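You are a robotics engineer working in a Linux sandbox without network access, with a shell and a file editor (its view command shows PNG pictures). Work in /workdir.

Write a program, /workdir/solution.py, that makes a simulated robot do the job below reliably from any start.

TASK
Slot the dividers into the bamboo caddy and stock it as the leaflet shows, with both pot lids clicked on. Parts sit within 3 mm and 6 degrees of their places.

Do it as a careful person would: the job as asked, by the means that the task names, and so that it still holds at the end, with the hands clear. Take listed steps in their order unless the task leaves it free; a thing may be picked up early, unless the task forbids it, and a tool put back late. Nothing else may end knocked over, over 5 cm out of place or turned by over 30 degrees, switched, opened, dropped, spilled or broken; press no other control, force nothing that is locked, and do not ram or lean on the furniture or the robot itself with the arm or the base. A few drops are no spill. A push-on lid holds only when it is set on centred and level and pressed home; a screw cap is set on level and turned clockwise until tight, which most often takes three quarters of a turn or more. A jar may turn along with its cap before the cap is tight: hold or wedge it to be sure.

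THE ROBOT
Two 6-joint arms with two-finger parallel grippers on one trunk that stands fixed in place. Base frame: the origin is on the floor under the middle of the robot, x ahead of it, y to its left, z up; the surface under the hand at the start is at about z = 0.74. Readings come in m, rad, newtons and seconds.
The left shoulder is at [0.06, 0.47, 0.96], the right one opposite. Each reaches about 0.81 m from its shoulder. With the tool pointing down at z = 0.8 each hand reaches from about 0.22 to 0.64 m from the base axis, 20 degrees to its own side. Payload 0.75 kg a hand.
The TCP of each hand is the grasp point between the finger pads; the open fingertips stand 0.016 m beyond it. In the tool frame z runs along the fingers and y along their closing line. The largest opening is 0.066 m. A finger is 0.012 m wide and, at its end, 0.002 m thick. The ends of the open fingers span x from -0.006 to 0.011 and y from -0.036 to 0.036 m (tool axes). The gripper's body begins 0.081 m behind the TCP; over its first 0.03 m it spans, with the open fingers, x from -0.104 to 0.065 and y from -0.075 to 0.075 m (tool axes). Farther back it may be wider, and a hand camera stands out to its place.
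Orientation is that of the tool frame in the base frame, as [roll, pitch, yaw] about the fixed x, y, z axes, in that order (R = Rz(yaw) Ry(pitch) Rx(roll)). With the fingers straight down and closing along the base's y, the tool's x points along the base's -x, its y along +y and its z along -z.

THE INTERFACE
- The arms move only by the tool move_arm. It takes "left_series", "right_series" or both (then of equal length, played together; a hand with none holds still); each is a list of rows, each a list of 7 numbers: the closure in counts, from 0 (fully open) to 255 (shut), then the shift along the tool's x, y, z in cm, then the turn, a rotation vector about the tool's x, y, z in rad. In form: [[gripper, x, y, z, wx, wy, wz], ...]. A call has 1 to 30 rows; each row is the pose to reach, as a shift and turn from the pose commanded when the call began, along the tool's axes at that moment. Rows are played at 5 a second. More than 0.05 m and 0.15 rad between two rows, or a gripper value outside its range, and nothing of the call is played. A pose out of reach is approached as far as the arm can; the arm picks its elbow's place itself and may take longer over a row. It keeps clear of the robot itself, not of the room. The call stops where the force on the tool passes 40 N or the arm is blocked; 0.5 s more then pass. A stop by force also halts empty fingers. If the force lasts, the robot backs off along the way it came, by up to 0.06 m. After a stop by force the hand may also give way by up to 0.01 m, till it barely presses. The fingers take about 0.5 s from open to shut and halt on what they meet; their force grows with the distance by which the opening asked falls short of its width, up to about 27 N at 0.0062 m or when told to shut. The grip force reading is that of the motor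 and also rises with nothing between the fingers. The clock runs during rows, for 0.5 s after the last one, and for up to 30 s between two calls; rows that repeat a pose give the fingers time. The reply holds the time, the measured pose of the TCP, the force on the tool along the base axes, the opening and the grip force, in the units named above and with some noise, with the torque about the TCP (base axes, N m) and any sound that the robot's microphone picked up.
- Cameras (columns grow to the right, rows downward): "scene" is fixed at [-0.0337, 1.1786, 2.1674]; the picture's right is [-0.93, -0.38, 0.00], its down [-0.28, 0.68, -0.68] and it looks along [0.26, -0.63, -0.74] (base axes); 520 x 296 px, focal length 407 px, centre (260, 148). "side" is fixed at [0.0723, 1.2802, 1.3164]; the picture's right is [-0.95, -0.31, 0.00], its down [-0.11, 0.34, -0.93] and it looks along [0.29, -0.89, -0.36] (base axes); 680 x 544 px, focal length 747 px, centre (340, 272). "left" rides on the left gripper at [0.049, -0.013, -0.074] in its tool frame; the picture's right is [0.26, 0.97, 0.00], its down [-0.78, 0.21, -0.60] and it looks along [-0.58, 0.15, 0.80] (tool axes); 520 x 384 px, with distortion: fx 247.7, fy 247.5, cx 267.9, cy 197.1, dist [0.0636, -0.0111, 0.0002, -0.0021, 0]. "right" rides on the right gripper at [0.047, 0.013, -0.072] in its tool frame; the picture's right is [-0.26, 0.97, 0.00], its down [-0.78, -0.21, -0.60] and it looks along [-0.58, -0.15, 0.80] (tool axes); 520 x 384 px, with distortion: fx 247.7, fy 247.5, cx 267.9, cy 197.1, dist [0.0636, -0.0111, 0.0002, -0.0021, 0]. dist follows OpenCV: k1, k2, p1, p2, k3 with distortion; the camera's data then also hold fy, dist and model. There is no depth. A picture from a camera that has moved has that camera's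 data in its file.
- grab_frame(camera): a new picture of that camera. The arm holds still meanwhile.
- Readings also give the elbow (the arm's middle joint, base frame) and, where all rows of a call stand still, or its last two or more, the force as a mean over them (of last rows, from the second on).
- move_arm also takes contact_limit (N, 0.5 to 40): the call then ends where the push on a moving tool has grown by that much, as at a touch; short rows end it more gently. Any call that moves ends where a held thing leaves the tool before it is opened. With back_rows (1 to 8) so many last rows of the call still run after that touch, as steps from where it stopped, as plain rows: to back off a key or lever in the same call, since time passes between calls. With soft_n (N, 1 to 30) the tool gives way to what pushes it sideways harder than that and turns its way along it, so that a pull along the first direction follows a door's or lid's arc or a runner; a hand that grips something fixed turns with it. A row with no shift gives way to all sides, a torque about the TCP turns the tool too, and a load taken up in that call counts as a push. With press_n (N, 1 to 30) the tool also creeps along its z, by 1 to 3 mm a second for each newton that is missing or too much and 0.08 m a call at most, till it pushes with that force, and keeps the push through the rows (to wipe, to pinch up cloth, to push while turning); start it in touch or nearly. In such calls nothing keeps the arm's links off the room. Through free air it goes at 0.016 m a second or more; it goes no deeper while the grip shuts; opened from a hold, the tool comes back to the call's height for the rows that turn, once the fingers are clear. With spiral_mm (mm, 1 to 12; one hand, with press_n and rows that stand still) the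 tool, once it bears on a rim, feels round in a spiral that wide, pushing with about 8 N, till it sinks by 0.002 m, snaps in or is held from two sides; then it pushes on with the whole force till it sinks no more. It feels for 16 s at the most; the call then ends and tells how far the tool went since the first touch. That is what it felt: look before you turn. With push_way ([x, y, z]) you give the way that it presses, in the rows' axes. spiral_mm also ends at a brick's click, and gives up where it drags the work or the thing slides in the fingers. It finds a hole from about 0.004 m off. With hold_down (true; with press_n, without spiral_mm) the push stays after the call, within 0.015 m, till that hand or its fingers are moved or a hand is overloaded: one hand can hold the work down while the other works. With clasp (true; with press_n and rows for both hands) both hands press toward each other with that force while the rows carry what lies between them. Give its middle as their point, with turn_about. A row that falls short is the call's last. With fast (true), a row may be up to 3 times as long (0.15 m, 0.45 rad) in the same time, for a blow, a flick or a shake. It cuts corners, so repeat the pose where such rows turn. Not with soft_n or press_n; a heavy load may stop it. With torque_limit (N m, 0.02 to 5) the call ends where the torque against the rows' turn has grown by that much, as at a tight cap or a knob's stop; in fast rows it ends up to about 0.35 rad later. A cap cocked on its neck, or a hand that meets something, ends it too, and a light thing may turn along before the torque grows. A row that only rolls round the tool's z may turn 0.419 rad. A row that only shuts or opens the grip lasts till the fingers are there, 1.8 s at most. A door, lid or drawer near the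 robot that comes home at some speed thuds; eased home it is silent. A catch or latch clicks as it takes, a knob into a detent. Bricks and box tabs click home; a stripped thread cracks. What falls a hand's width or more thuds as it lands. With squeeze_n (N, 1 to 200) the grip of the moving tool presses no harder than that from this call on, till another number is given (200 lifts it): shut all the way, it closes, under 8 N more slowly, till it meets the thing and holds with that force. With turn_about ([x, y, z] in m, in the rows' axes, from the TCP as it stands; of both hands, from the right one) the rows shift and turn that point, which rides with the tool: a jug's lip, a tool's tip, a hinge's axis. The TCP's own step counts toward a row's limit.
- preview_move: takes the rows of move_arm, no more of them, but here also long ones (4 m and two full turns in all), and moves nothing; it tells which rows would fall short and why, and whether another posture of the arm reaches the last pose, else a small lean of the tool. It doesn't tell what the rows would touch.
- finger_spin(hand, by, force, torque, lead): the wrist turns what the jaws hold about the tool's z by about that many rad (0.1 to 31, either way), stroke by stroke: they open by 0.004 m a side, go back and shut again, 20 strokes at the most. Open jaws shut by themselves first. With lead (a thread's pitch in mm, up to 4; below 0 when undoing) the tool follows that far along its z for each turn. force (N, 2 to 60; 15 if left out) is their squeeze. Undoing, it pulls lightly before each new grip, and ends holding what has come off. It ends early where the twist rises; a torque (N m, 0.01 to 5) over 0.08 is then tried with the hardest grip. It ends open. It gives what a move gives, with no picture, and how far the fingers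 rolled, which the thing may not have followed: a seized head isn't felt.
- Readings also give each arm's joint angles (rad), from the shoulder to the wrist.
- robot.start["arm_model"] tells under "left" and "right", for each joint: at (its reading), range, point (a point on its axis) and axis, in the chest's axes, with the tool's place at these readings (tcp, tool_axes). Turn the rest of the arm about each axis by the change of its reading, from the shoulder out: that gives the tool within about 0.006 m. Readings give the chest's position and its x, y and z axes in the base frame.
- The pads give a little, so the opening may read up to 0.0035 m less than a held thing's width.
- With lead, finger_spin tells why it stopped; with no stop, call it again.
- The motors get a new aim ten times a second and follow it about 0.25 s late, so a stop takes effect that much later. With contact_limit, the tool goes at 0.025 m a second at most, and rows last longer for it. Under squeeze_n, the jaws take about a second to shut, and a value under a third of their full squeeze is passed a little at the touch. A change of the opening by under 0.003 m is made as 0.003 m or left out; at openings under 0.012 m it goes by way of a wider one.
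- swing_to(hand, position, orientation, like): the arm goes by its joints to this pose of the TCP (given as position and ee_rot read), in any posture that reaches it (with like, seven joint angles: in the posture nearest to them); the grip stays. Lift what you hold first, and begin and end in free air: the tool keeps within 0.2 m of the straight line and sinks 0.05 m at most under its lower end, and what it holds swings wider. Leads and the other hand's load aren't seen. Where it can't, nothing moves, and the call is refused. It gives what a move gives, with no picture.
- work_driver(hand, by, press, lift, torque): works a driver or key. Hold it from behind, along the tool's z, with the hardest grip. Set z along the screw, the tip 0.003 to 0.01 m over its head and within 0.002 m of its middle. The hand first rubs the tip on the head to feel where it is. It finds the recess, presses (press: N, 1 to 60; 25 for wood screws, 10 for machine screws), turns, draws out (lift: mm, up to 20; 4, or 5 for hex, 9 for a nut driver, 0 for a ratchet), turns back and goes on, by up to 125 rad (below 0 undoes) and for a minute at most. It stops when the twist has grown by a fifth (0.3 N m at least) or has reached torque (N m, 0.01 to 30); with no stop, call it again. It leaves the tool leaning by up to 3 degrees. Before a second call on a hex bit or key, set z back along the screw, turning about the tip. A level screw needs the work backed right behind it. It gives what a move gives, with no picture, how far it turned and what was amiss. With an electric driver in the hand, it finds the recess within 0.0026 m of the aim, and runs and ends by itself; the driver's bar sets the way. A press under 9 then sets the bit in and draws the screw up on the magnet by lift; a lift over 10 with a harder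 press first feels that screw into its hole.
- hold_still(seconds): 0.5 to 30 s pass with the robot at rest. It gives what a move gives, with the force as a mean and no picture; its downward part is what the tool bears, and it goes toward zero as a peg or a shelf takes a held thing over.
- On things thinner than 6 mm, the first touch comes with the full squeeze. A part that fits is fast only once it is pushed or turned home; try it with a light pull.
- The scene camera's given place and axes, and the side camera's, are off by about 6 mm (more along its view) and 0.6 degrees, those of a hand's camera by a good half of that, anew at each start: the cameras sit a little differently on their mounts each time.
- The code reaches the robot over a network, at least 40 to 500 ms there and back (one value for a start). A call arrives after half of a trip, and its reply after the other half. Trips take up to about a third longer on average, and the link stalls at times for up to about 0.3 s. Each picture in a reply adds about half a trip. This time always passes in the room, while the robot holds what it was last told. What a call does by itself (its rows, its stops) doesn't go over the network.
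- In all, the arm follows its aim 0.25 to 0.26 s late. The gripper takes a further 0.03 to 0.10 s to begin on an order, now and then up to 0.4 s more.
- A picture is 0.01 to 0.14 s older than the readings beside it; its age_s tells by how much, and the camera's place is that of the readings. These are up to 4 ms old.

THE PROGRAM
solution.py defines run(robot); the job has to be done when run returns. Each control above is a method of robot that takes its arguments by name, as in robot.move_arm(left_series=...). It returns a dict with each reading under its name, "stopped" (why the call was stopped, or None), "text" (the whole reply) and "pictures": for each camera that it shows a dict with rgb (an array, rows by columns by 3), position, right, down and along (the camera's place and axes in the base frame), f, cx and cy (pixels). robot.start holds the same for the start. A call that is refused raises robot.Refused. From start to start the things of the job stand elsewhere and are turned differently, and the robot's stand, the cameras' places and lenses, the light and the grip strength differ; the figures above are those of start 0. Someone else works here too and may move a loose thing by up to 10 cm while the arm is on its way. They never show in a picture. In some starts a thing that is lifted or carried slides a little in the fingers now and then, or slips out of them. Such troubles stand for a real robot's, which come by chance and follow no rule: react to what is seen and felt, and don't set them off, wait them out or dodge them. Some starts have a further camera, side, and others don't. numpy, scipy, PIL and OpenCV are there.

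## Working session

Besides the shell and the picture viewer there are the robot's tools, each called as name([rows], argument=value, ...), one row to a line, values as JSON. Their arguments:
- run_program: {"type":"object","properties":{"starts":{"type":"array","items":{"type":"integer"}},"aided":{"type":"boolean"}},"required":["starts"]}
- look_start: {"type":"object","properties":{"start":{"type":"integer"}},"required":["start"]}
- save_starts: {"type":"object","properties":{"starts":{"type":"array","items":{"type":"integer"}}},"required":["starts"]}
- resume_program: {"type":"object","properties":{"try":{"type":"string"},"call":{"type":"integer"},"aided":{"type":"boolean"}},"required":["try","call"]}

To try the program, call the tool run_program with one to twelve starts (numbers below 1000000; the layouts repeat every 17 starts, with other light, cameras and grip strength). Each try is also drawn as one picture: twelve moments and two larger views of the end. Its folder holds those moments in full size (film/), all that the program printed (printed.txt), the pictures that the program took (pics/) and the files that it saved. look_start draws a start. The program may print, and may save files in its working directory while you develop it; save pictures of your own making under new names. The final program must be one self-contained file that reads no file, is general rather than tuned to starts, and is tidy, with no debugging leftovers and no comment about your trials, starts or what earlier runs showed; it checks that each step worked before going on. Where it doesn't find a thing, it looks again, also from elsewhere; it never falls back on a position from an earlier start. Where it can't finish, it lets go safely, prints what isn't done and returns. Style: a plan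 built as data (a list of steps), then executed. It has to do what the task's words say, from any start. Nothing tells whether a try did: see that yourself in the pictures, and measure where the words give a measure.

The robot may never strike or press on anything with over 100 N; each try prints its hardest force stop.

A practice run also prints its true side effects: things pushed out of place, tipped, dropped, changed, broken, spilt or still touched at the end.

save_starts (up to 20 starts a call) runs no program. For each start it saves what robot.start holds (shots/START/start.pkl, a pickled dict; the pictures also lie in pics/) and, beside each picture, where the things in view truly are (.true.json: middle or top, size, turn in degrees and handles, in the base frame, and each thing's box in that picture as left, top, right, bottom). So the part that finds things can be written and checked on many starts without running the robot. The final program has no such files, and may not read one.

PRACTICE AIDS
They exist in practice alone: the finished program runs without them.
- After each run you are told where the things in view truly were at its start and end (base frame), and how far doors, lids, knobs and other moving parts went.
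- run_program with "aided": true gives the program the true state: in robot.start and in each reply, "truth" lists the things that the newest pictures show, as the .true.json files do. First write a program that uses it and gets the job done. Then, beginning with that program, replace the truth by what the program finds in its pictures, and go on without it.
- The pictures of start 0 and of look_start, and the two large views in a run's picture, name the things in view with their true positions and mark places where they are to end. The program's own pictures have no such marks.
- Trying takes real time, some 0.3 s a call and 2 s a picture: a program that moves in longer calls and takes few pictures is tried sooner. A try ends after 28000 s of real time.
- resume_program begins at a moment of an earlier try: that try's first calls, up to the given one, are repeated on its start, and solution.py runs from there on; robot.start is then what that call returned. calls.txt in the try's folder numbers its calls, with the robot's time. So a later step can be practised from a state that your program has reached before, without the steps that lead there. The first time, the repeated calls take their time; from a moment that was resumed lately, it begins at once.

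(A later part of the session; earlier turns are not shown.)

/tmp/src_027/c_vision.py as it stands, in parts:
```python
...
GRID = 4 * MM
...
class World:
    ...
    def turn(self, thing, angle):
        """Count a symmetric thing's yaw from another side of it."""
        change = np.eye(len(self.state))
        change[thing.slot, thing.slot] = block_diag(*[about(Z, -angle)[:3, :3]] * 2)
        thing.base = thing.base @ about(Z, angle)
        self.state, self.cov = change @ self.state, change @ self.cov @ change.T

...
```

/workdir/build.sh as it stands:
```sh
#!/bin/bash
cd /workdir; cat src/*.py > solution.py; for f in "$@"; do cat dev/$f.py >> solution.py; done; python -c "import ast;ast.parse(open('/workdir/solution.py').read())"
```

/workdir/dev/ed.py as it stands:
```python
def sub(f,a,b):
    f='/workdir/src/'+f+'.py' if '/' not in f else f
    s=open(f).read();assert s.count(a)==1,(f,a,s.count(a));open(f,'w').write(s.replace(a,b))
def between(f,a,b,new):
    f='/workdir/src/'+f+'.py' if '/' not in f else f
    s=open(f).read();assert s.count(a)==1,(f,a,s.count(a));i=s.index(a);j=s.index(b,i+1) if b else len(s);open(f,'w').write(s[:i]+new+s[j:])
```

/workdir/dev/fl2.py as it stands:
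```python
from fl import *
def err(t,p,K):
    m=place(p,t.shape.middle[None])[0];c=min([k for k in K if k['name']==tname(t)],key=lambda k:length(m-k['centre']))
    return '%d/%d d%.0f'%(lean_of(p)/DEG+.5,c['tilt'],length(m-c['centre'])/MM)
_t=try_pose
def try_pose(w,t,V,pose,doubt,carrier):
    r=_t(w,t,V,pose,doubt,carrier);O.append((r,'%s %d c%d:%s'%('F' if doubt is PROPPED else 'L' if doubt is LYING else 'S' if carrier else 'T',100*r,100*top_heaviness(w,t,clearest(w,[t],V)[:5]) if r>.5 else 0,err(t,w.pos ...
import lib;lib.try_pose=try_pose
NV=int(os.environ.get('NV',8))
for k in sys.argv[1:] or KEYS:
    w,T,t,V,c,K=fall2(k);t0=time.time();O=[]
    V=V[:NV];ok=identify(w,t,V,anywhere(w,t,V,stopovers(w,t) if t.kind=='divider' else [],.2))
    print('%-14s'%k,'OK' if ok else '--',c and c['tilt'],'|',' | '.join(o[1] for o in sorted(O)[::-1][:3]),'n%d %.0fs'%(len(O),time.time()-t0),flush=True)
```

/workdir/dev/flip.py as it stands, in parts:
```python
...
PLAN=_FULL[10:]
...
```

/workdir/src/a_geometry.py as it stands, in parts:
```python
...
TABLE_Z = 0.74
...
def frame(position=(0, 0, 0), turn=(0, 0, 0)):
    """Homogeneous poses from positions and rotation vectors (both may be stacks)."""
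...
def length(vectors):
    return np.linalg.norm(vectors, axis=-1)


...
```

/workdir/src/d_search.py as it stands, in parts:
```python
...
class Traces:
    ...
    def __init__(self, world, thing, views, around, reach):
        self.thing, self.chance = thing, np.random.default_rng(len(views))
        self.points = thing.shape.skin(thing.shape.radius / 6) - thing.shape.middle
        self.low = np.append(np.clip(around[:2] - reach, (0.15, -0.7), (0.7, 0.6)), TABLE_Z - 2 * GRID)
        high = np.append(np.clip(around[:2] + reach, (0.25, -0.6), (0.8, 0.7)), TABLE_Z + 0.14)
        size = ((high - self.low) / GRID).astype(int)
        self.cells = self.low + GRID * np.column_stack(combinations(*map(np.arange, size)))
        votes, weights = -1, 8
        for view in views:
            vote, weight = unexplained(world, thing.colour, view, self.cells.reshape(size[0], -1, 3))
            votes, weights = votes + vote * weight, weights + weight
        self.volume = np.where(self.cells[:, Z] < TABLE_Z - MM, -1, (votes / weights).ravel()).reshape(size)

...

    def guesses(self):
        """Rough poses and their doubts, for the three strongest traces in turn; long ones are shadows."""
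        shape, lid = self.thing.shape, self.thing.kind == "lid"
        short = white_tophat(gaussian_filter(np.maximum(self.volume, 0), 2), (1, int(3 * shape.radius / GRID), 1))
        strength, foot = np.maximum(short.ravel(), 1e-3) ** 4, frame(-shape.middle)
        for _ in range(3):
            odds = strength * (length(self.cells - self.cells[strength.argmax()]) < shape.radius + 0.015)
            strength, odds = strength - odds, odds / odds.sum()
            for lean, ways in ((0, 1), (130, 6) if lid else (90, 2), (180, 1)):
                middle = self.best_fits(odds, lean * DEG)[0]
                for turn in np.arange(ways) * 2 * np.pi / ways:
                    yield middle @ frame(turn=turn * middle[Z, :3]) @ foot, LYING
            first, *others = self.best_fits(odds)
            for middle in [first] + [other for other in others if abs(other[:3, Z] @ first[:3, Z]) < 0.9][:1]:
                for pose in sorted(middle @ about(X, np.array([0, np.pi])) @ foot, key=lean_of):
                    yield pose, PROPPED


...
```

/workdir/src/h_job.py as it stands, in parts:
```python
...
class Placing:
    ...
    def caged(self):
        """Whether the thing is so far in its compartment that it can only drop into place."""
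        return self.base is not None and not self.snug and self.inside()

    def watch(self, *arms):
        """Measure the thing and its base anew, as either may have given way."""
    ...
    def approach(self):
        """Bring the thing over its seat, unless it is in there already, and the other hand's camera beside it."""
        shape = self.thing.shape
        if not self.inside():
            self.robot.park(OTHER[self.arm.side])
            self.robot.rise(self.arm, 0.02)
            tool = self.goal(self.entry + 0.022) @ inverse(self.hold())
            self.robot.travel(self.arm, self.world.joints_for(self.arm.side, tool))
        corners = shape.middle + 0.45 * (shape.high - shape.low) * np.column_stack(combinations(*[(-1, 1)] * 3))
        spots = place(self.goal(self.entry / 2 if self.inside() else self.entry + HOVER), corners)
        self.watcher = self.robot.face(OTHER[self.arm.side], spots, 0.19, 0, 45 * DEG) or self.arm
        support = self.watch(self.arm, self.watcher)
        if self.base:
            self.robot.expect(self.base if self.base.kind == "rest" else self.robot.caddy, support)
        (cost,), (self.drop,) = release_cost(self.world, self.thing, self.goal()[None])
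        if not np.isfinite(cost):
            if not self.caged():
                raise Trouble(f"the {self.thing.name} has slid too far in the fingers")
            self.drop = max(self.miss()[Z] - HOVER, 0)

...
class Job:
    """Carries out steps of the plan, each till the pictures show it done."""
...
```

View /workdir/pics/a.png

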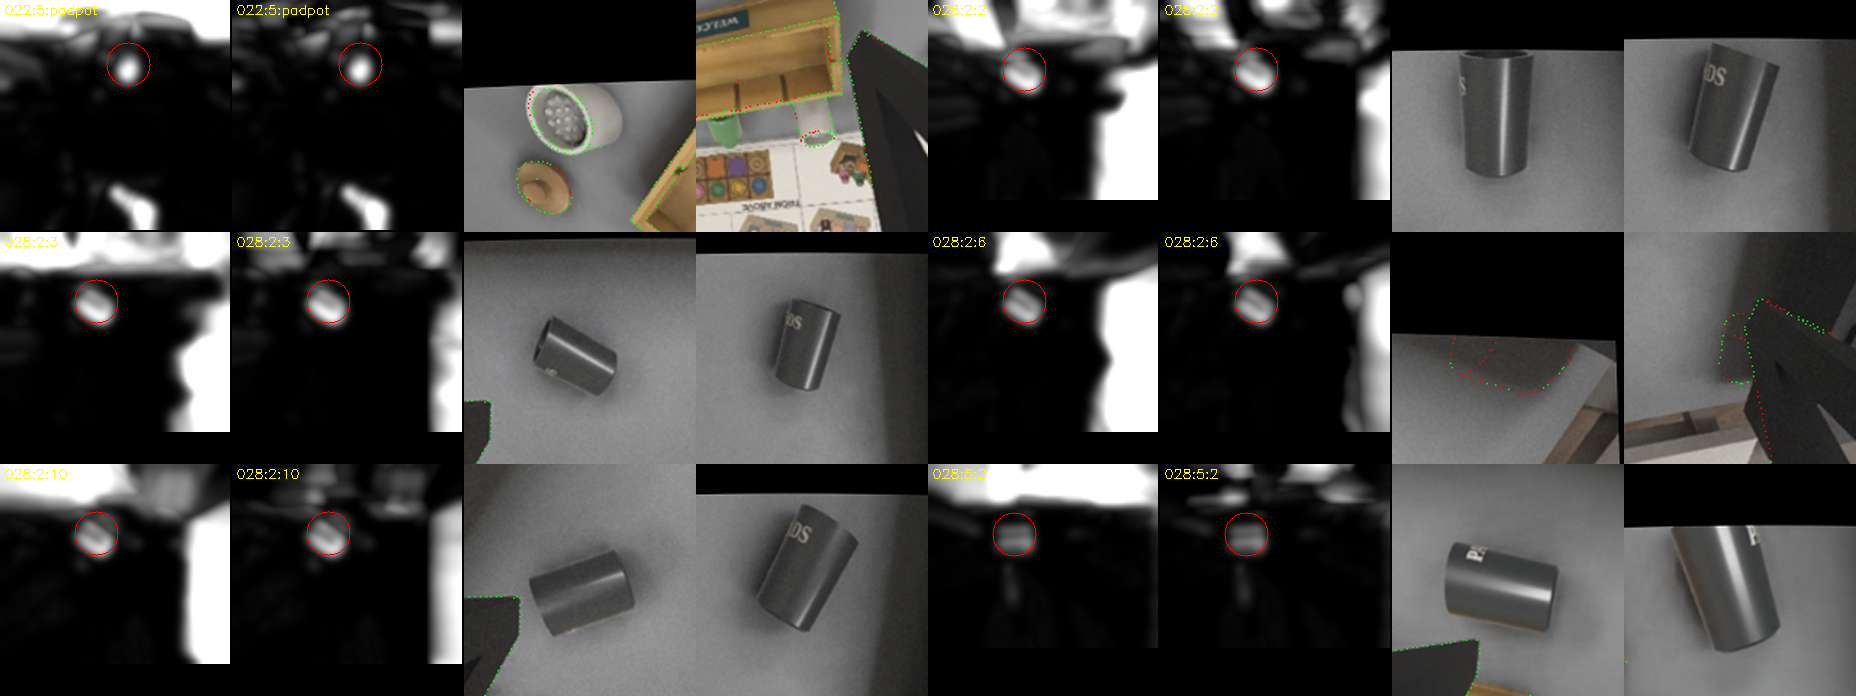

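```bash
cd /workdir/dev && python - <<'EOF'
from ed import *
between('d_search','''    def guesses(self):''','''        for _ in range(3):
            odds''','''    def strength(self):
        """How likely each cell is to lie in the thing; traces much longer than it are shadows or the floor."""
        smooth, long = gaussian_filter(np.maximum(self.volume, 0), 2), int(3 * self.thing.shape.radius / GRID)
        short = np.minimum(white_tophat(smooth, (long, 1, 1)), white_tophat(smooth, (1, long, 1)))
        return np.maximum(short.ravel() * self.nearness, 1e-3) ** 4

    def guesses(self):
        """Rough poses and their doubts, for the three strongest traces in turn."""
        shape, lid = self.thing.shape, self.thing.kind == "lid"
        strength, foot = self.strength(), frame(-shape.middle)
''')
sub('d_search','''        votes, weights = -1, 8
''','''        self.nearness = 1 / (1 + 2 * (length(self.cells - np.append(around[:2], TABLE_Z)) / reach) ** 2)
        votes, weights = -1, 8
''')
EOF
KS=($(cat /tmp/ks.txt)); export OMP_NUM_THREADS=1 OPENBLAS_NUM_THREADS=1; python fl2.py ${KS[@]:0:36} > /tmp/a1.txt 2>&1 & python fl2.py ${KS[@]:36} > /tmp/a2.txt 2>&1; wait; cat /tmp/a1.txt /tmp/a2.txt > /tmp/after.txt;  paste <(cut -d'|' -f1,2 /tmp/before.txt | tr -s ' ' | sed 's/ c-*[0-9]*:/ /' | cut -c1-60) <(cut -d'|' -f1,2 /tmp/after.txt | sed 's/ c-*[0-9]*:/ /'| awk '{$1="";$3="";print}' | cut -c1-45) | awk -F'\t' '{split($1,a," ");split($2,b," "); if (a[2]!=b[1] || a[2]=="--" || (a[6]-b[4])^2>16) print}'
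```

```text
022:2:longd -- 102 | L 41 90/102 d4 	 --  | T 37 0/102 d179
022:2:shortd3 OK 0 | F 80 117/117 d6 	 OK  | L 93 0/0 d5
022:5:padpot OK 0 | T 68 0/0 d3 	 OK  | L 73 0/0 d254
027:71:1 -- 0 | L 32 3/0 d44 	 --  | L 43 1/0 d293
027:71:2 -- 0 | L 22 0/0 d49 	 --  | L 22 0/0 d49
027:71:3 -- 0 | L 22 0/0 d49 	 --  | L 22 0/0 d49
028:2:10 -- 90 | L 30 90/90 d77 	 OK  | L 85 92/90 d6
028:2:2 -- 90 | T 29 0/90 d22 	 OK  | L 91 87/90 d6
028:2:3 -- 90 | T 39 0/90 d21 	 OK  | L 90 88/90 d6
028:2:6 -- 90 | T 40 0/90 d181 	 OK  | F 84 91/90 d6
028:5:10 -- 90 | L 33 90/90 d81 	 OK  | L 83 91/90 d4
028:5:2 -- 90 | L 32 90/90 d108 	 OK  | L 87 90/90 d3
028:5:3 -- 90 | L 35 90/90 d90 	 OK  | F 82 91/90 d4
028:5:6 -- 90 | L 35 87/90 d104 	 OK  | L 86 88/90 d4
```

```bash
cd /workdir && awk '/^INSPECT False call 745/,/^INSPECT False call 850/' runs/027_start57/log.txt | grep -v "^    [a-z ]* \[.*true" | cut -c1-190 | head -110
```

```text
INSPECT False call 745
PICK lotion right tilt 0 v [0.0 0.0 89.5] call 745 t 1375.3
  look 175 r lotion=94 | err [-3.6 -1.7 -0.1] tilt 0 z [8.0 98.0]
    reach z=123.4 [0.3 -0.1 -1.4 -0.1 -0.2 -0.0] F [3 4 5]
  look 176 r lotion=88 | err [-3.6 -1.9 -0.1] tilt 0 z [8.0 98.0]
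    reach z=113.4 [-0.6 -0.6 1.0 -0.0 -0.2 -0.0] F [4 2 5]
    trim 1
    reach z=102.4 [-0.8 1.1 2.3 -0.6 0.0 -0.0] F [-9 -8  2]
    reach z=97.4 [-0.6 -0.8 -1.7 0.0 -0.1 -0.0] F [3 4 4]
    fingers -> 21.8 12.7
PLACE lotion caddy [76.5 25.5 8.0] call 756
  look 177 r lotion=59 | rel [2.2 1.4 0.5 0.9 -0.2 -0.0] hand [0.2 1.3 0.6 -0.2] | err [-4.3 -1.9 0.7] tilt 0 z [8.0 98.0]
  look 178 l lotion=87 | rel [2.3 1.3 0.0 0.7 -0.2 -0.0] hand [0.3 1.2 0.2 -0.2] | err [-4.4 -1.7 0.2] tilt 0 z [8.0 98.0]
    reach z=12.2 [-2.5 1.1 -3.6 -0.1 0.7 -0.1] F [10  9 -8]
    trim 2
  look 179 l lotion=79 | rel [0.0 -2.9 4.1 -1.8 -0.0 -0.0] hand [0.3 -0.9 -0.3 -0.2] | err [-3.4 -2.7 -0.7] tilt 1 z [12.0 103.0]
  LETGO drop 0
    reach z=128.4 [0.7 -0.7 -3.2 -0.0 0.1 0.1] F [ 1 -1 -8]
  look 180 r lotion=97 | rel [0.4 -2.6 -0.1 -0.0 -0.0 -0.0] | err [-3.3 -1.6 0.2] tilt 0 z [8.0 98.0]
  look 181 l lotion=94 | rel [0.4 -2.6 -0.1 -0.0 0.0 -0.0] | err [-3.3 -1.3 0.1] tilt 0 z [8.0 98.0]
PICK lotion right tilt 0 v [0.0 0.0 89.5] call 768 t 1412.4
  look 182 r lotion=91 | err [-3.3 -1.2 0.1] tilt 0 z [8.0 98.0]
    reach z=123.6 [-1.2 -0.2 -2.7 0.2 -0.1 -0.1] F [3 4 6]
  look 183 r lotion=86 | err [-3.4 -1.4 0.1] tilt 0 z [8.0 98.0]
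    reach z=113.6 [-0.2 -1.4 -2.2 0.3 -0.2 -0.1] F [3 0 5]
    trim 2
    reach z=102.6 [1.1 0.5 2.3 -0.1 0.2 0.1] F [-6 -5  4]
    reach z=97.6 [0.8 -0.3 -1.0 0.0 -0.1 0.0] F [-6 -4  3]
    fingers -> 21.8 13.7
PLACE lotion caddy [76.5 25.5 8.0] call 782
  look 184 r lotion=72 | rel [0.7 -6.8 -1.8 -3.9 0.0 -0.1] hand [0.1 -3.5 -2.0 -0.0] | err [-3.4 -2.9 -1.7] tilt 0 z [8.0 98.0]
  look 185 l lotion=96 | rel [0.7 -6.7 -1.0 -3.5 -0.0 -0.1] hand [0.0 -3.4 -1.3 -0.0] | err [-3.3 -3.0 -0.9] tilt 0 z [8.0 98.0]
    reach z=12.2 [-1.1 -1.9 -0.8 -0.1 0.2 -0.0] F [10  9 -6]
    trim 5
  look 186 l lotion=100 | rel [-0.2 2.2 6.0 1.8 0.2 0.2] hand [0.0 -0.8 -0.4 -0.0] | err [-4.3 -1.8 -0.8] tilt 4 z [13.0 106.0]
  LETGO drop 0
    reach z=128.5 [-0.3 -1.0 -2.5 0.5 -0.1 0.0] F [-1 -2 -8]
  look 187 r lotion=94 | rel [0.6 3.0 -0.1 -0.0 0.0 0.2] | err [-4.2 -2.0 0.1] tilt 0 z [8.0 98.0]
  look 188 l lotion=100 | rel [0.5 3.1 -0.1 -0.0 0.0 0.2] | err [-4.4 -1.9 0.1] tilt 0 z [8.0 98.0]
PICK lotion right tilt 0 v [0.0 0.0 89.5] call 797 t 1461.1
  look 189 r lotion=95 | err [-4.2 -1.7 0.0] tilt 0 z [8.0 98.0]
    reach z=123.5 [1.2 -0.9 -0.2 0.0 0.0 0.1] F [-2 -1  3]
  look 190 r lotion=92 | err [-4.2 -1.9 -0.0] tilt 0 z [8.0 98.0]
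    reach z=113.5 [-0.2 -1.4 -1.5 0.1 -0.0 0.2] F [3 2 6]
    trim 1
    reach z=102.5 [-0.2 0.2 1.1 -0.0 0.1 0.1] F [4 2 4]
    reach z=97.5 [-0.3 -0.4 -1.9 0.1 0.1 0.1] F [1 0 5]
    fingers -> 22.2 13.1
PLACE lotion caddy [76.5 25.5 8.0] call 809
    refit lotion 54->67 [0.3 5.3 1.2 4.2 -0.2 0.0]
  look 191 r longd=43 lotion=67 | rel [1.2 9.3 1.3 4.7 -0.2 0.1] hand [0.2 6.7 0.9 -0.2] | err [-5.6 0.3 1.3] tilt 0 z [8.0 98.0]
  look 192 l longd=44 lotion=71 | rel [1.3 9.3 0.7 4.6 -0.2 0.1] hand [0.2 6.7 0.4 -0.2] | err [-5.5 0.5 0.8] tilt 0 z [8.0 98.0]
    reach z=12.2 [-1.4 1.2 -2.0 0.2 0.1 0.0] F [14 13 -6]
    trim 12
  look 193 l longd=41 lotion=92 | rel [0.5 -3.2 0.6 -2.6 -0.4 0.3] hand [0.2 3.5 0.1 -0.2] | err [-3.6 -1.3 -0.3] tilt 3 z [8.0 100.0]
  LETGO drop 0
    reach z=124.3 [-0.4 -2.4 -3.3 0.4 -0.2 -0.5] F [ 5  5 -6]
  look 194 r lotion=90 | rel [0.6 -3.6 -0.1 -0.0 -0.0 0.3] | err [-3.5 -1.9 0.1] tilt 0 z [8.0 98.0]
  look 195 l longd=43 lotion=100 | rel [0.6 -3.5 -0.1 -0.0 0.0 0.3] | err [-3.6 -1.8 0.1] tilt 0 z [8.0 98.0]
  look 196 l 
  look 197 l 
  look 198 l longd=44
  look 199 r 
  look 200 r 
  look 201 r 
INSPECT False call 850
```

```bash
cd /workdir/dev && K=1.8 BOX=100,420,0,260 python ov.py 027_start57 184 185 186 191 192 193; grep -h -A4 "fingers -> 2[0-4]" ../runs/027_start*/log.txt | grep -E "fingers|look" | paste - - - | sed 's/ | err[^t]*//g; s/look [0-9]* //g; s/  */ /g' | cut -c1-230 | head -50
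```

```text
 fingers -> 22.1 16.1	 r shampoo=82 | rel [-2.5 2.2 55.6 -0.4 0.6 0.1] hand [0.8 0.5 0.3 0.7]tilt 0 z [64.0 154.0]	 l shampoo=95 | rel [-2.8 1.9 56.3 -0.2 0.1 0.1] hand [0.6 0.3 0.8 0.2]tilt 0 z [64.0 154.0]
 fingers -> 22.1 12.8	 l conditioner=73 | rel [-1.2 0.4 55.6 -0.2 0.2 -0.0] hand [0.3 -0.8 -0.0 -0.1]tilt 1 z [64.0 155.0]	 r conditioner=93 | rel [-2.5 1.5 56.3 0.6 1.0 -0.0] hand [-1.0 0.2 0.5 0.7]tilt 1 z [64.0 155.0]
 fingers -> 22.1 12.5	 l conditioner=62 | rel [0.2 -2.5 -0.7 -0.2 -0.0 -0.4] hand [0.4 -0.1 -0.4 -0.2]tilt 0 z [8.0 98.0]	 r conditioner=91 | rel [0.2 -2.5 -0.6 -0.1 -0.0 -0.5] hand [0.4 -0.1 -0.4 -0.2]tilt 0 z [8.0 98.0]
 fingers -> 22.1 12.7	 r showergel=65 | rel [-1.3 0.3 55.2 0.3 0.6 -0.0] hand [-1.0 1.2 -0.0 0.6]tilt 1 z [64.0 154.0]	 l showergel=73 | rel [-1.1 -0.0 55.7 0.3 0.6 -0.0] hand [-0.9 1.0 0.3 0.6]tilt 1 z [64.0 154.0]
 fingers -> 23.7 15.4	 r lotion=59 | rel [-2.7 -4.2 54.1 -2.9 1.6 0.2] hand [-1.9 -3.9 -0.6 1.4]tilt 3 z [61.0 154.0]	 fingers -> 22.1 15.4
 r shampoo=74 | rel [-0.5 1.6 61.3 0.5 -0.8 -0.1] hand [2.0 0.9 2.2 -0.8]tilt 1 z [68.0 158.0]	 l shampoo=95 | rel [-0.3 1.5 61.3 0.4 -0.7 -0.1] hand [2.0 0.9 2.2 -0.6]tilt 1 z [68.0 158.0]	 fingers -> 22.2 13.0
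 r conditioner=72 | rel [0.1 1.8 57.7 0.3 -0.4 0.2] hand [0.4 0.4 -0.9 -0.2]tilt 0 z [66.0 156.0]	 l conditioner=87 | rel [-0.7 0.7 57.9 -0.4 0.3 0.2] hand [-0.5 -0.5 -0.7 0.4]tilt 0 z [66.0 156.0]	 fingers -> 23.2 12.5
 r conditioner=76 | rel [0.9 3.8 -0.8 0.5 0.3 -0.3] hand [0.4 0.7 -0.7 -0.2]tilt 0 z [8.0 98.0]	 l conditioner=78 | rel [0.8 3.8 -0.5 0.5 0.3 -0.3] hand [0.4 0.7 -0.5 -0.2]tilt 0 z [8.0 98.0]	 fingers -> 22.1 16.7
 r showergel=62 | rel [-0.2 -2.1 51.8 -0.6 0.1 -0.4] hand [0.1 -0.0 -1.5 -0.0]tilt 0 z [60.0 150.0]	 l showergel=93 | rel [-0.1 -2.5 52.4 -1.0 0.1 -0.4] hand [0.2 -0.4 -1.0 0.0]tilt 0 z [60.0 150.0]	 fingers -> 22.1 13.1
 r lotion=82 | rel [-2.5 -0.6 52.9 0.0 0.1 -0.1] hand [-0.3 1.1 -1.7 0.2]tilt 1 z [61.0 152.0]	 l lotion=95 | rel [-2.0 -1.6 53.4 -0.8 -0.3 -0.1] hand [0.1 0.1 -1.2 -0.0]tilt 1 z [61.0 152.0]	 fingers -> 22.1 12.1
 l lotion=86 | rel [-2.5 2.3 0.4 -0.5 0.3 -0.0] hand [-0.8 -0.7 0.3 0.3]tilt 0 z [8.0 98.0]	 r lotion=82 | rel [-2.3 2.1 0.1 -0.4 0.4 -0.1] hand [-0.7 -0.8 0.1 0.4]tilt 0 z [8.0 98.0]	 fingers -> 22.1 13.1
 r conditioner=71 | rel [0.1 2.2 -0.4 0.3 -0.0 0.2] hand [0.3 0.8 -0.2 -0.1]tilt 0 z [8.0 98.0]	 l conditioner=67 | rel [0.1 2.2 -0.4 0.3 -0.0 0.2] hand [0.3 0.8 -0.2 -0.1]tilt 0 z [8.0 98.0]	 fingers -> 22.2 12.8
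 r conditioner=37 showergel=66 | rel [-3.7 -6.5 -2.2 -4.7 2.6 -0.2] hand [-4.3 -7.5 -2.7 2.5]tilt 0 z [8.0 98.0]	 fingers -> 22.1 16.0	 r conditioner=37 showergel=71 | rel [-1.5 -3.3 -2.3 -3.2 1.3 0.0] hand [-2.6 -4.6 -2.6 1.6]til
 fingers -> 22.2 12.5	 r showergel=70 | rel [-3.3 -5.3 -1.5 -6.2 3.3 0.2] hand [-5.2 -8.4 -2.7 3.6]tilt 0 z [8.0 98.0]	 l showergel=68 | rel [-0.8 -4.9 -1.0 -6.1 2.0 0.3] hand [-2.8 -8.1 -2.0 2.3]tilt 0 z [8.0 98.0]
 fingers -> 22.1 12.9	 r showergel=69 padpot=40 | rel [-4.7 -5.8 -0.6 -6.3 4.0 0.7] hand [-5.2 -8.5 -1.8 3.8]tilt 0 z [8.0 98.0]	 fingers -> 22.1 16.1
 r conditioner=43 showergel=65 | rel [-2.5 -4.7 -2.5 -3.9 2.5 -0.0] hand [-3.6 -6.2 -3.1 2.2]tilt 1 z [8.0 98.0]	 fingers -> 22.0 12.9	 r shampoo=78 | rel [-1.3 -0.8 52.6 -0.4 0.1 -0.3] hand [0.6 0.4 0.4 -0.3]tilt 0 z [61.0 151.0]
 l shampoo=84 | rel [-1.4 -1.2 53.3 -0.3 0.0 -0.3] hand [0.6 0.2 0.8 -0.4]tilt 0 z [61.0 151.0]	 fingers -> 22.0 12.5	 r conditioner=75 | rel [-0.9 -2.8 50.1 -0.7 0.2 -0.3] hand [0.3 0.7 -0.3 -0.2]tilt 1 z [59.0 150.0]
 l conditioner=81 | rel [-0.7 -3.8 51.0 -1.4 0.1 -0.3] hand [0.4 -0.3 0.4 -0.2]tilt 1 z [59.0 150.0]	 fingers -> 22.0 12.3	 r conditioner=78 | rel [-0.6 3.0 -0.5 0.1 0.1 -0.4] hand [-0.0 0.6 -0.7 0.1]tilt 1 z [8.0 98.0]
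 l conditioner=97 | rel [-0.6 3.5 -0.6 0.6 0.1 -0.4] hand [-0.0 1.2 -0.7 0.1]tilt 1 z [8.0 98.0]	 fingers -> 22.3 12.5	 r showergel=84 | rel [-3.2 4.0 47.5 -0.0 0.7 0.3] hand [0.4 1.4 -7.8 0.1]tilt 0 z [62.0 152.0]
 fingers -> 22.0 12.8	 r lotion=73 | rel [-3.1 -0.5 19.3 -0.8 0.3 -0.1] hand [0.4 0.3 0.3 -0.1]tilt 1 z [20.0 110.0]	 l lotion=94 | rel [-3.0 -1.3 20.3 -1.2 0.3 -0.1] hand [0.5 -0.4 1.1 -0.1]tilt 1 z [20.0 110.0]
 fingers -> 22.3 12.7	 l lotion=87 | rel [1.1 1.3 54.5 -0.5 -0.1 0.1] hand [0.5 -0.9 0.2 -0.3]tilt 0 z [62.0 152.0]	 r lotion=95 | rel [1.3 1.5 54.8 -0.4 -0.1 0.1] hand [0.6 -0.9 0.3 -0.3]tilt 0 z [62.0 152.0]
 fingers -> 22.0 16.2	 l shampoo=60 | rel [-3.3 -2.2 55.4 0.7 0.9 -0.6] hand [-0.5 0.8 0.6 0.7]tilt 0 z [63.0 154.0]	 r shampoo=90 | rel [-2.4 -2.2 55.1 0.6 0.7 -0.6] hand [-0.0 0.7 0.5 0.5]tilt 0 z [63.0 154.0]
 fingers -> 22.3 12.3	 r conditioner=75 | rel [-1.9 1.0 52.8 0.3 0.0 0.2] hand [1.5 0.7 -0.3 -0.9]tilt 1 z [61.0 151.0]	 l conditioner=93 | rel [-2.3 1.1 53.1 0.2 0.0 0.2] hand [1.2 0.7 -0.1 -0.9]tilt 1 z [61.0 151.0]
 fingers -> 22.0 14.9	 r showergel=51 | rel [-2.9 1.5 58.3 -0.5 0.9 0.7] hand [-0.1 -0.5 0.4 0.7]tilt 1 z [66.0 156.0]	 l showergel=91 | rel [-2.2 1.8 58.6 -0.2 0.2 0.6] hand [0.7 -0.3 0.6 0.1]tilt 1 z [66.0 156.0]
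 fingers -> 22.0 15.6	 r lotion=79 | rel [-0.4 -1.2 53.7 0.3 1.2 -0.1] hand [0.5 0.1 0.2 0.5]tilt 1 z [61.0 151.0]	 l lotion=87 | rel [-0.4 -1.4 53.8 0.1 0.9 -0.0] hand [0.6 -0.1 0.2 0.2]tilt 1 z [61.0 151.0]
 fingers -> 22.3 12.4	 l lotion=70 | rel [1.4 0.3 0.3 0.0 -0.2 -0.2] hand [0.7 0.1 0.5 -0.4]tilt 1 z [8.0 98.0]	 r lotion=75 | rel [1.4 0.1 0.2 0.2 -0.3 -0.2] hand [0.7 0.0 0.4 -0.4]tilt 1 z [8.0 98.0]
 fingers -> 22.2 12.5	 r shampoo=91 | rel [-2.7 0.4 53.9 -0.0 0.3 0.2] hand [0.6 0.0 -0.5 -0.3]tilt 1 z [62.0 153.0]	 fingers -> 21.8 13.3
 r conditioner=81 | rel [0.6 1.8 53.9 -0.1 0.0 0.1] hand [1.4 0.9 -0.2 -0.3]tilt 1 z [62.0 153.0]	 l conditioner=92 | rel [0.4 1.5 54.3 -0.1 -0.1 0.1] hand [1.3 0.8 0.2 -0.4]tilt 1 z [62.0 153.0]	 fingers -> 22.2 12.5
 r showergel=79 | rel [1.2 3.2 52.3 0.9 0.2 0.4] hand [0.8 0.9 -0.2 -0.4]tilt 1 z [61.0 152.0]	 l showergel=82 | rel [0.8 3.1 52.9 0.9 0.1 0.4] hand [0.6 0.9 0.3 -0.5]tilt 1 z [61.0 152.0]	 fingers -> 21.8 12.7
 r lotion=89 | rel [-1.9 -2.5 56.3 -1.4 1.1 -0.3] hand [-0.8 -0.5 -0.3 1.2]tilt 0 z [65.0 155.0]	 l lotion=98 | rel [-2.2 -3.0 56.8 -1.4 0.8 -0.3] hand [-0.7 -0.6 -0.2 1.0]tilt 0 z [65.0 155.0]	 fingers -> 21.8 12.7
 r lotion=59 | rel [2.2 1.4 0.5 0.9 -0.2 -0.0] hand [0.2 1.3 0.6 -0.2]tilt 0 z [8.0 98.0]	 l lotion=87 | rel [2.3 1.3 0.0 0.7 -0.2 -0.0] hand [0.3 1.2 0.2 -0.2]tilt 0 z [8.0 98.0]	 fingers -> 21.8 13.7
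 r lotion=72 | rel [0.7 -6.8 -1.8 -3.9 0.0 -0.1] hand [0.1 -3.5 -2.0 -0.0]tilt 0 z [8.0 98.0]	 l lotion=96 | rel [0.7 -6.7 -1.0 -3.5 -0.0 -0.1] hand [0.0 -3.4 -1.3 -0.0]tilt 0 z [8.0 98.0]	 fingers -> 22.2 13.1
 r longd=43 lotion=67 | rel [1.2 9.3 1.3 4.7 -0.2 0.1] hand [0.2 6.7 0.9 -0.2]tilt 0 z [8.0 98.0]	 l longd=44 lotion=71 | rel [1.3 9.3 0.7 4.6 -0.2 0.1] hand [0.2 6.7 0.4 -0.2]tilt 0 z [8.0 98.0]	 fingers -> 22.2 13.4
 r lotion=65 | rel [1.6 -2.8 -0.3 0.5 0.2 0.2] hand [-0.7 0.8 0.1 0.4]tilt 1 z [8.0 98.0]	 l lotion=100 | rel [1.5 -2.9 -0.3 0.3 0.2 0.2] hand [-0.7 0.7 -0.0 0.4]tilt 1 z [8.0 98.0]	 fingers -> 21.9 15.5
 r shampoo=84 | rel [-1.2 0.8 55.4 0.6 -0.4 0.1] hand [0.5 0.8 -3.2 -0.7]tilt 0 z [63.0 154.0]	 l shampoo=91 | rel [-1.0 0.6 55.8 0.6 -0.4 0.1] hand [0.6 0.8 -3.0 -0.7]tilt 0 z [63.0 154.0]	 fingers -> 22.2 15.7
 r conditioner=74 | rel [-0.0 1.0 55.3 0.1 -0.4 0.3] hand [0.5 0.0 -1.0 -0.4]tilt 0 z [64.0 155.0]	 l conditioner=90 | rel [-0.3 0.2 55.6 -0.4 -0.1 0.3] hand [0.1 -0.7 -0.7 -0.0]tilt 0 z [64.0 155.0]	 fingers -> 22.2 14.8
 r conditioner=80 | rel [1.1 4.4 -0.7 0.4 -0.0 0.0] hand [0.4 0.1 -0.4 -0.2]tilt 0 z [8.0 98.0]	 l conditioner=74 | rel [1.1 4.4 -0.6 0.4 -0.0 0.0] hand [0.3 0.1 -0.3 -0.2]tilt 0 z [8.0 98.0]	 fingers -> 21.9 15.6
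 r showergel=63 | rel [-1.8 0.5 53.2 -0.4 0.3 -0.2] hand [-0.0 -0.5 -1.4 -0.0]tilt 1 z [61.0 152.0]	 l showergel=91 | rel [-1.7 0.2 53.7 -0.7 0.3 -0.2] hand [0.1 -0.8 -1.0 0.0]tilt 1 z [61.0 152.0]	 fingers -> 22.5 15.0
 r showergel=64 | rel [0.2 2.3 -0.6 0.2 0.2 0.1] hand [0.3 0.2 -0.5 -0.2]tilt 0 z [8.0 98.0]	 l showergel=88 | rel [0.1 2.2 -0.5 0.1 0.3 0.2] hand [0.3 0.1 -0.5 -0.1]tilt 0 z [8.0 98.0]	 fingers -> 21.9 15.3
 fingers -> 21.6 15.1	 fingers -> 22.1 13.6	 r shampoo=93 | rel [-1.9 -2.0 52.8 0.0 0.2 -0.0] hand [-0.0 1.0 0.5 -0.0]tilt 1 z [61.0 152.0]
 l shampoo=71 | rel [-1.7 -2.3 53.4 0.0 0.2 -0.0] hand [0.1 0.9 0.8 -0.1]tilt 1 z [61.0 152.0]	 fingers -> 22.1 12.8	 r shampoo=82 | rel [0.9 -2.4 -0.2 -1.8 0.9 -0.1] hand [-1.2 -1.2 0.2 1.0]tilt 0 z [8.0 98.0]
 l shampoo=70 | rel [1.0 -2.2 -0.1 -1.4 0.8 -0.2] hand [-1.1 -0.9 0.3 0.8]tilt 0 z [8.0 98.0]	 fingers -> 22.2 13.2	 r conditioner=73 | rel [-0.6 1.2 54.3 0.4 -0.2 0.2] hand [0.7 0.7 0.5 -0.6]tilt 1 z [63.0 153.0]
 l conditioner=94 | rel [-0.9 1.0 54.9 0.4 -0.2 0.2] hand [0.6 0.7 0.9 -0.7]tilt 1 z [63.0 153.0]	 fingers -> 22.1 13.1	 r showergel=90 | rel [-1.8 0.6 53.3 0.2 -0.4 0.3] hand [1.4 0.3 -0.2 -1.0]tilt 0 z [61.0 152.0]
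 l showergel=77 | rel [-2.1 0.4 53.9 0.2 -0.5 0.2] hand [1.3 0.3 0.1 -1.1]tilt 0 z [61.0 152.0]	 fingers -> 22.1 13.6	 r lotion=65 | rel [-1.3 1.7 57.2 0.4 0.6 0.3] hand [-0.2 0.4 -0.4 0.4]tilt 1 z [65.0 155.0]
 l lotion=97 | rel [-1.4 1.6 57.5 0.4 0.6 0.3] hand [-0.3 0.2 -0.2 0.4]tilt 1 z [65.0 155.0]	 fingers -> 22.2 12.5	 r shampoo=81 | rel [-0.4 -1.0 51.4 0.2 -0.1 -0.1] hand [0.2 0.1 -3.0 -0.3]tilt 0 z [59.0 149.0]
 l shampoo=89 | rel [-0.4 -1.4 52.2 0.2 -0.2 -0.2] hand [0.1 -0.1 -2.4 -0.5]tilt 0 z [59.0 149.0]	 fingers -> 22.2 12.8	 r conditioner=69 | rel [-2.4 -2.3 50.6 -0.6 0.3 -0.0] hand [-0.2 0.3 0.5 0.1]tilt 1 z [59.0 150.0]
 l conditioner=84 | rel [-2.4 -3.1 51.5 -1.1 0.4 -0.0] hand [-0.2 -0.5 1.2 0.2]tilt 1 z [59.0 150.0]	 fingers -> 22.1 13.3	 r conditioner=78 | rel [-3.1 2.5 -1.0 0.3 0.6 -0.3] hand [-0.0 1.0 -0.6 0.1]tilt 0 z [8.0 98.0]
 l conditioner=100 | rel [-3.1 2.6 -0.9 0.4 0.6 -0.3] hand [-0.0 1.2 -0.5 0.0]tilt 0 z [8.0 98.0]	 fingers -> 22.2 12.3	 r showergel=94 | rel [-2.6 2.0 47.4 0.3 0.2 0.1] hand [1.0 2.5 -4.9 -0.3]tilt 1 z [61.0 151.0]
 fingers -> 22.1 15.6	 r lotion=66 | rel [-2.8 -1.2 16.2 -0.5 0.6 -0.2] hand [0.0 -0.2 -1.4 -0.0]tilt 0 z [16.0 106.0]	 l lotion=93 | rel [-2.7 -1.7 16.9 -0.8 0.6 -0.1] hand [0.2 -0.6 -0.8 -0.1]tilt 0 z [16.0 106.0]
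 fingers -> 21.6 16.4	 l lotion=87 | rel [0.4 -2.2 55.1 -0.4 0.1 0.0] hand [-0.2 -1.4 -0.5 0.1]tilt 0 z [64.0 154.0]	 r lotion=94 | rel [0.6 -1.6 56.0 -0.4 0.1 -0.0] hand [-0.1 -1.1 0.1 0.1]tilt 0 z [64.0 154.0]
```

View /workdir/pics/a.png

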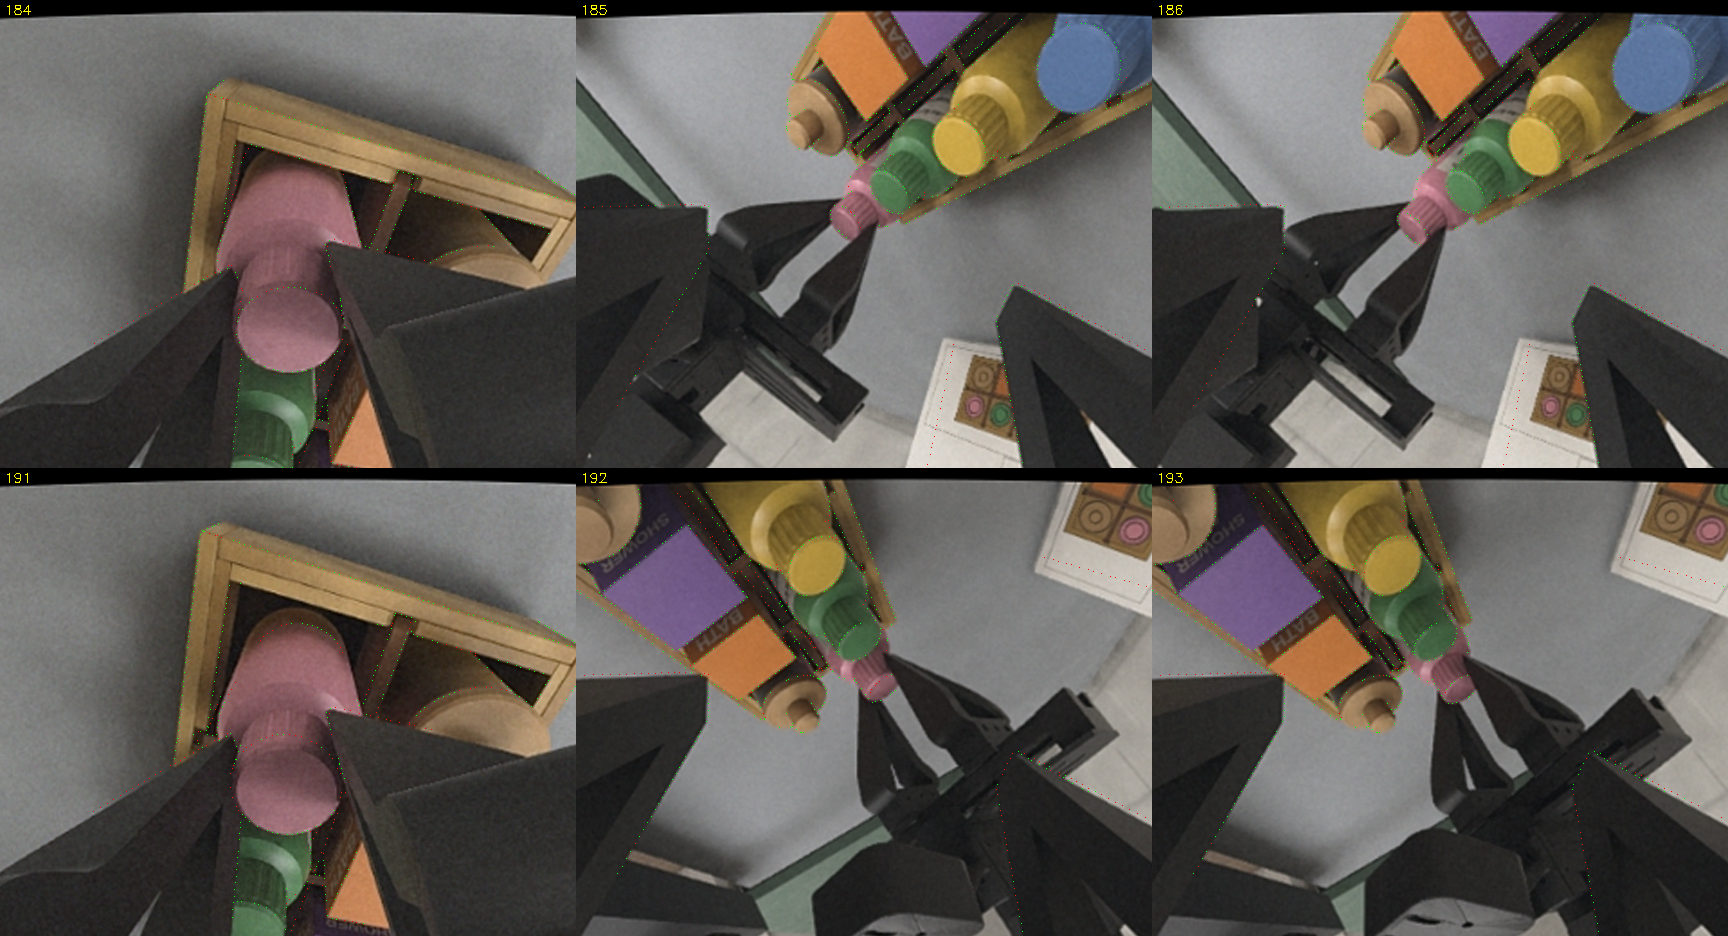

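```bash
cd /workdir/dev && python - <<'EOF'
from ed import *
sub('h_job','''        support = self.watch(self.arm, self.watcher)
        if self.base:''','''        # Deep in a compartment's shade, the holding hand's own camera would misjudge the thing's foot.
        support = self.watch(self.watcher if self.caged() else self.arm, self.watcher)
        if self.base:''')
EOF
cat > tight.py <<'EOF'

# ======== practice: centre the bottles again and again
ROUNDS=2
_ins=Job.inspect
def _i2(j):
    for s in PLAN[4:8]: object.__setattr__(s,'within',.5)
    return _ins(j)
Job.inspect=_i2
EOF
cd .. && ./build.sh footer tight
```

```text
(no output)
```

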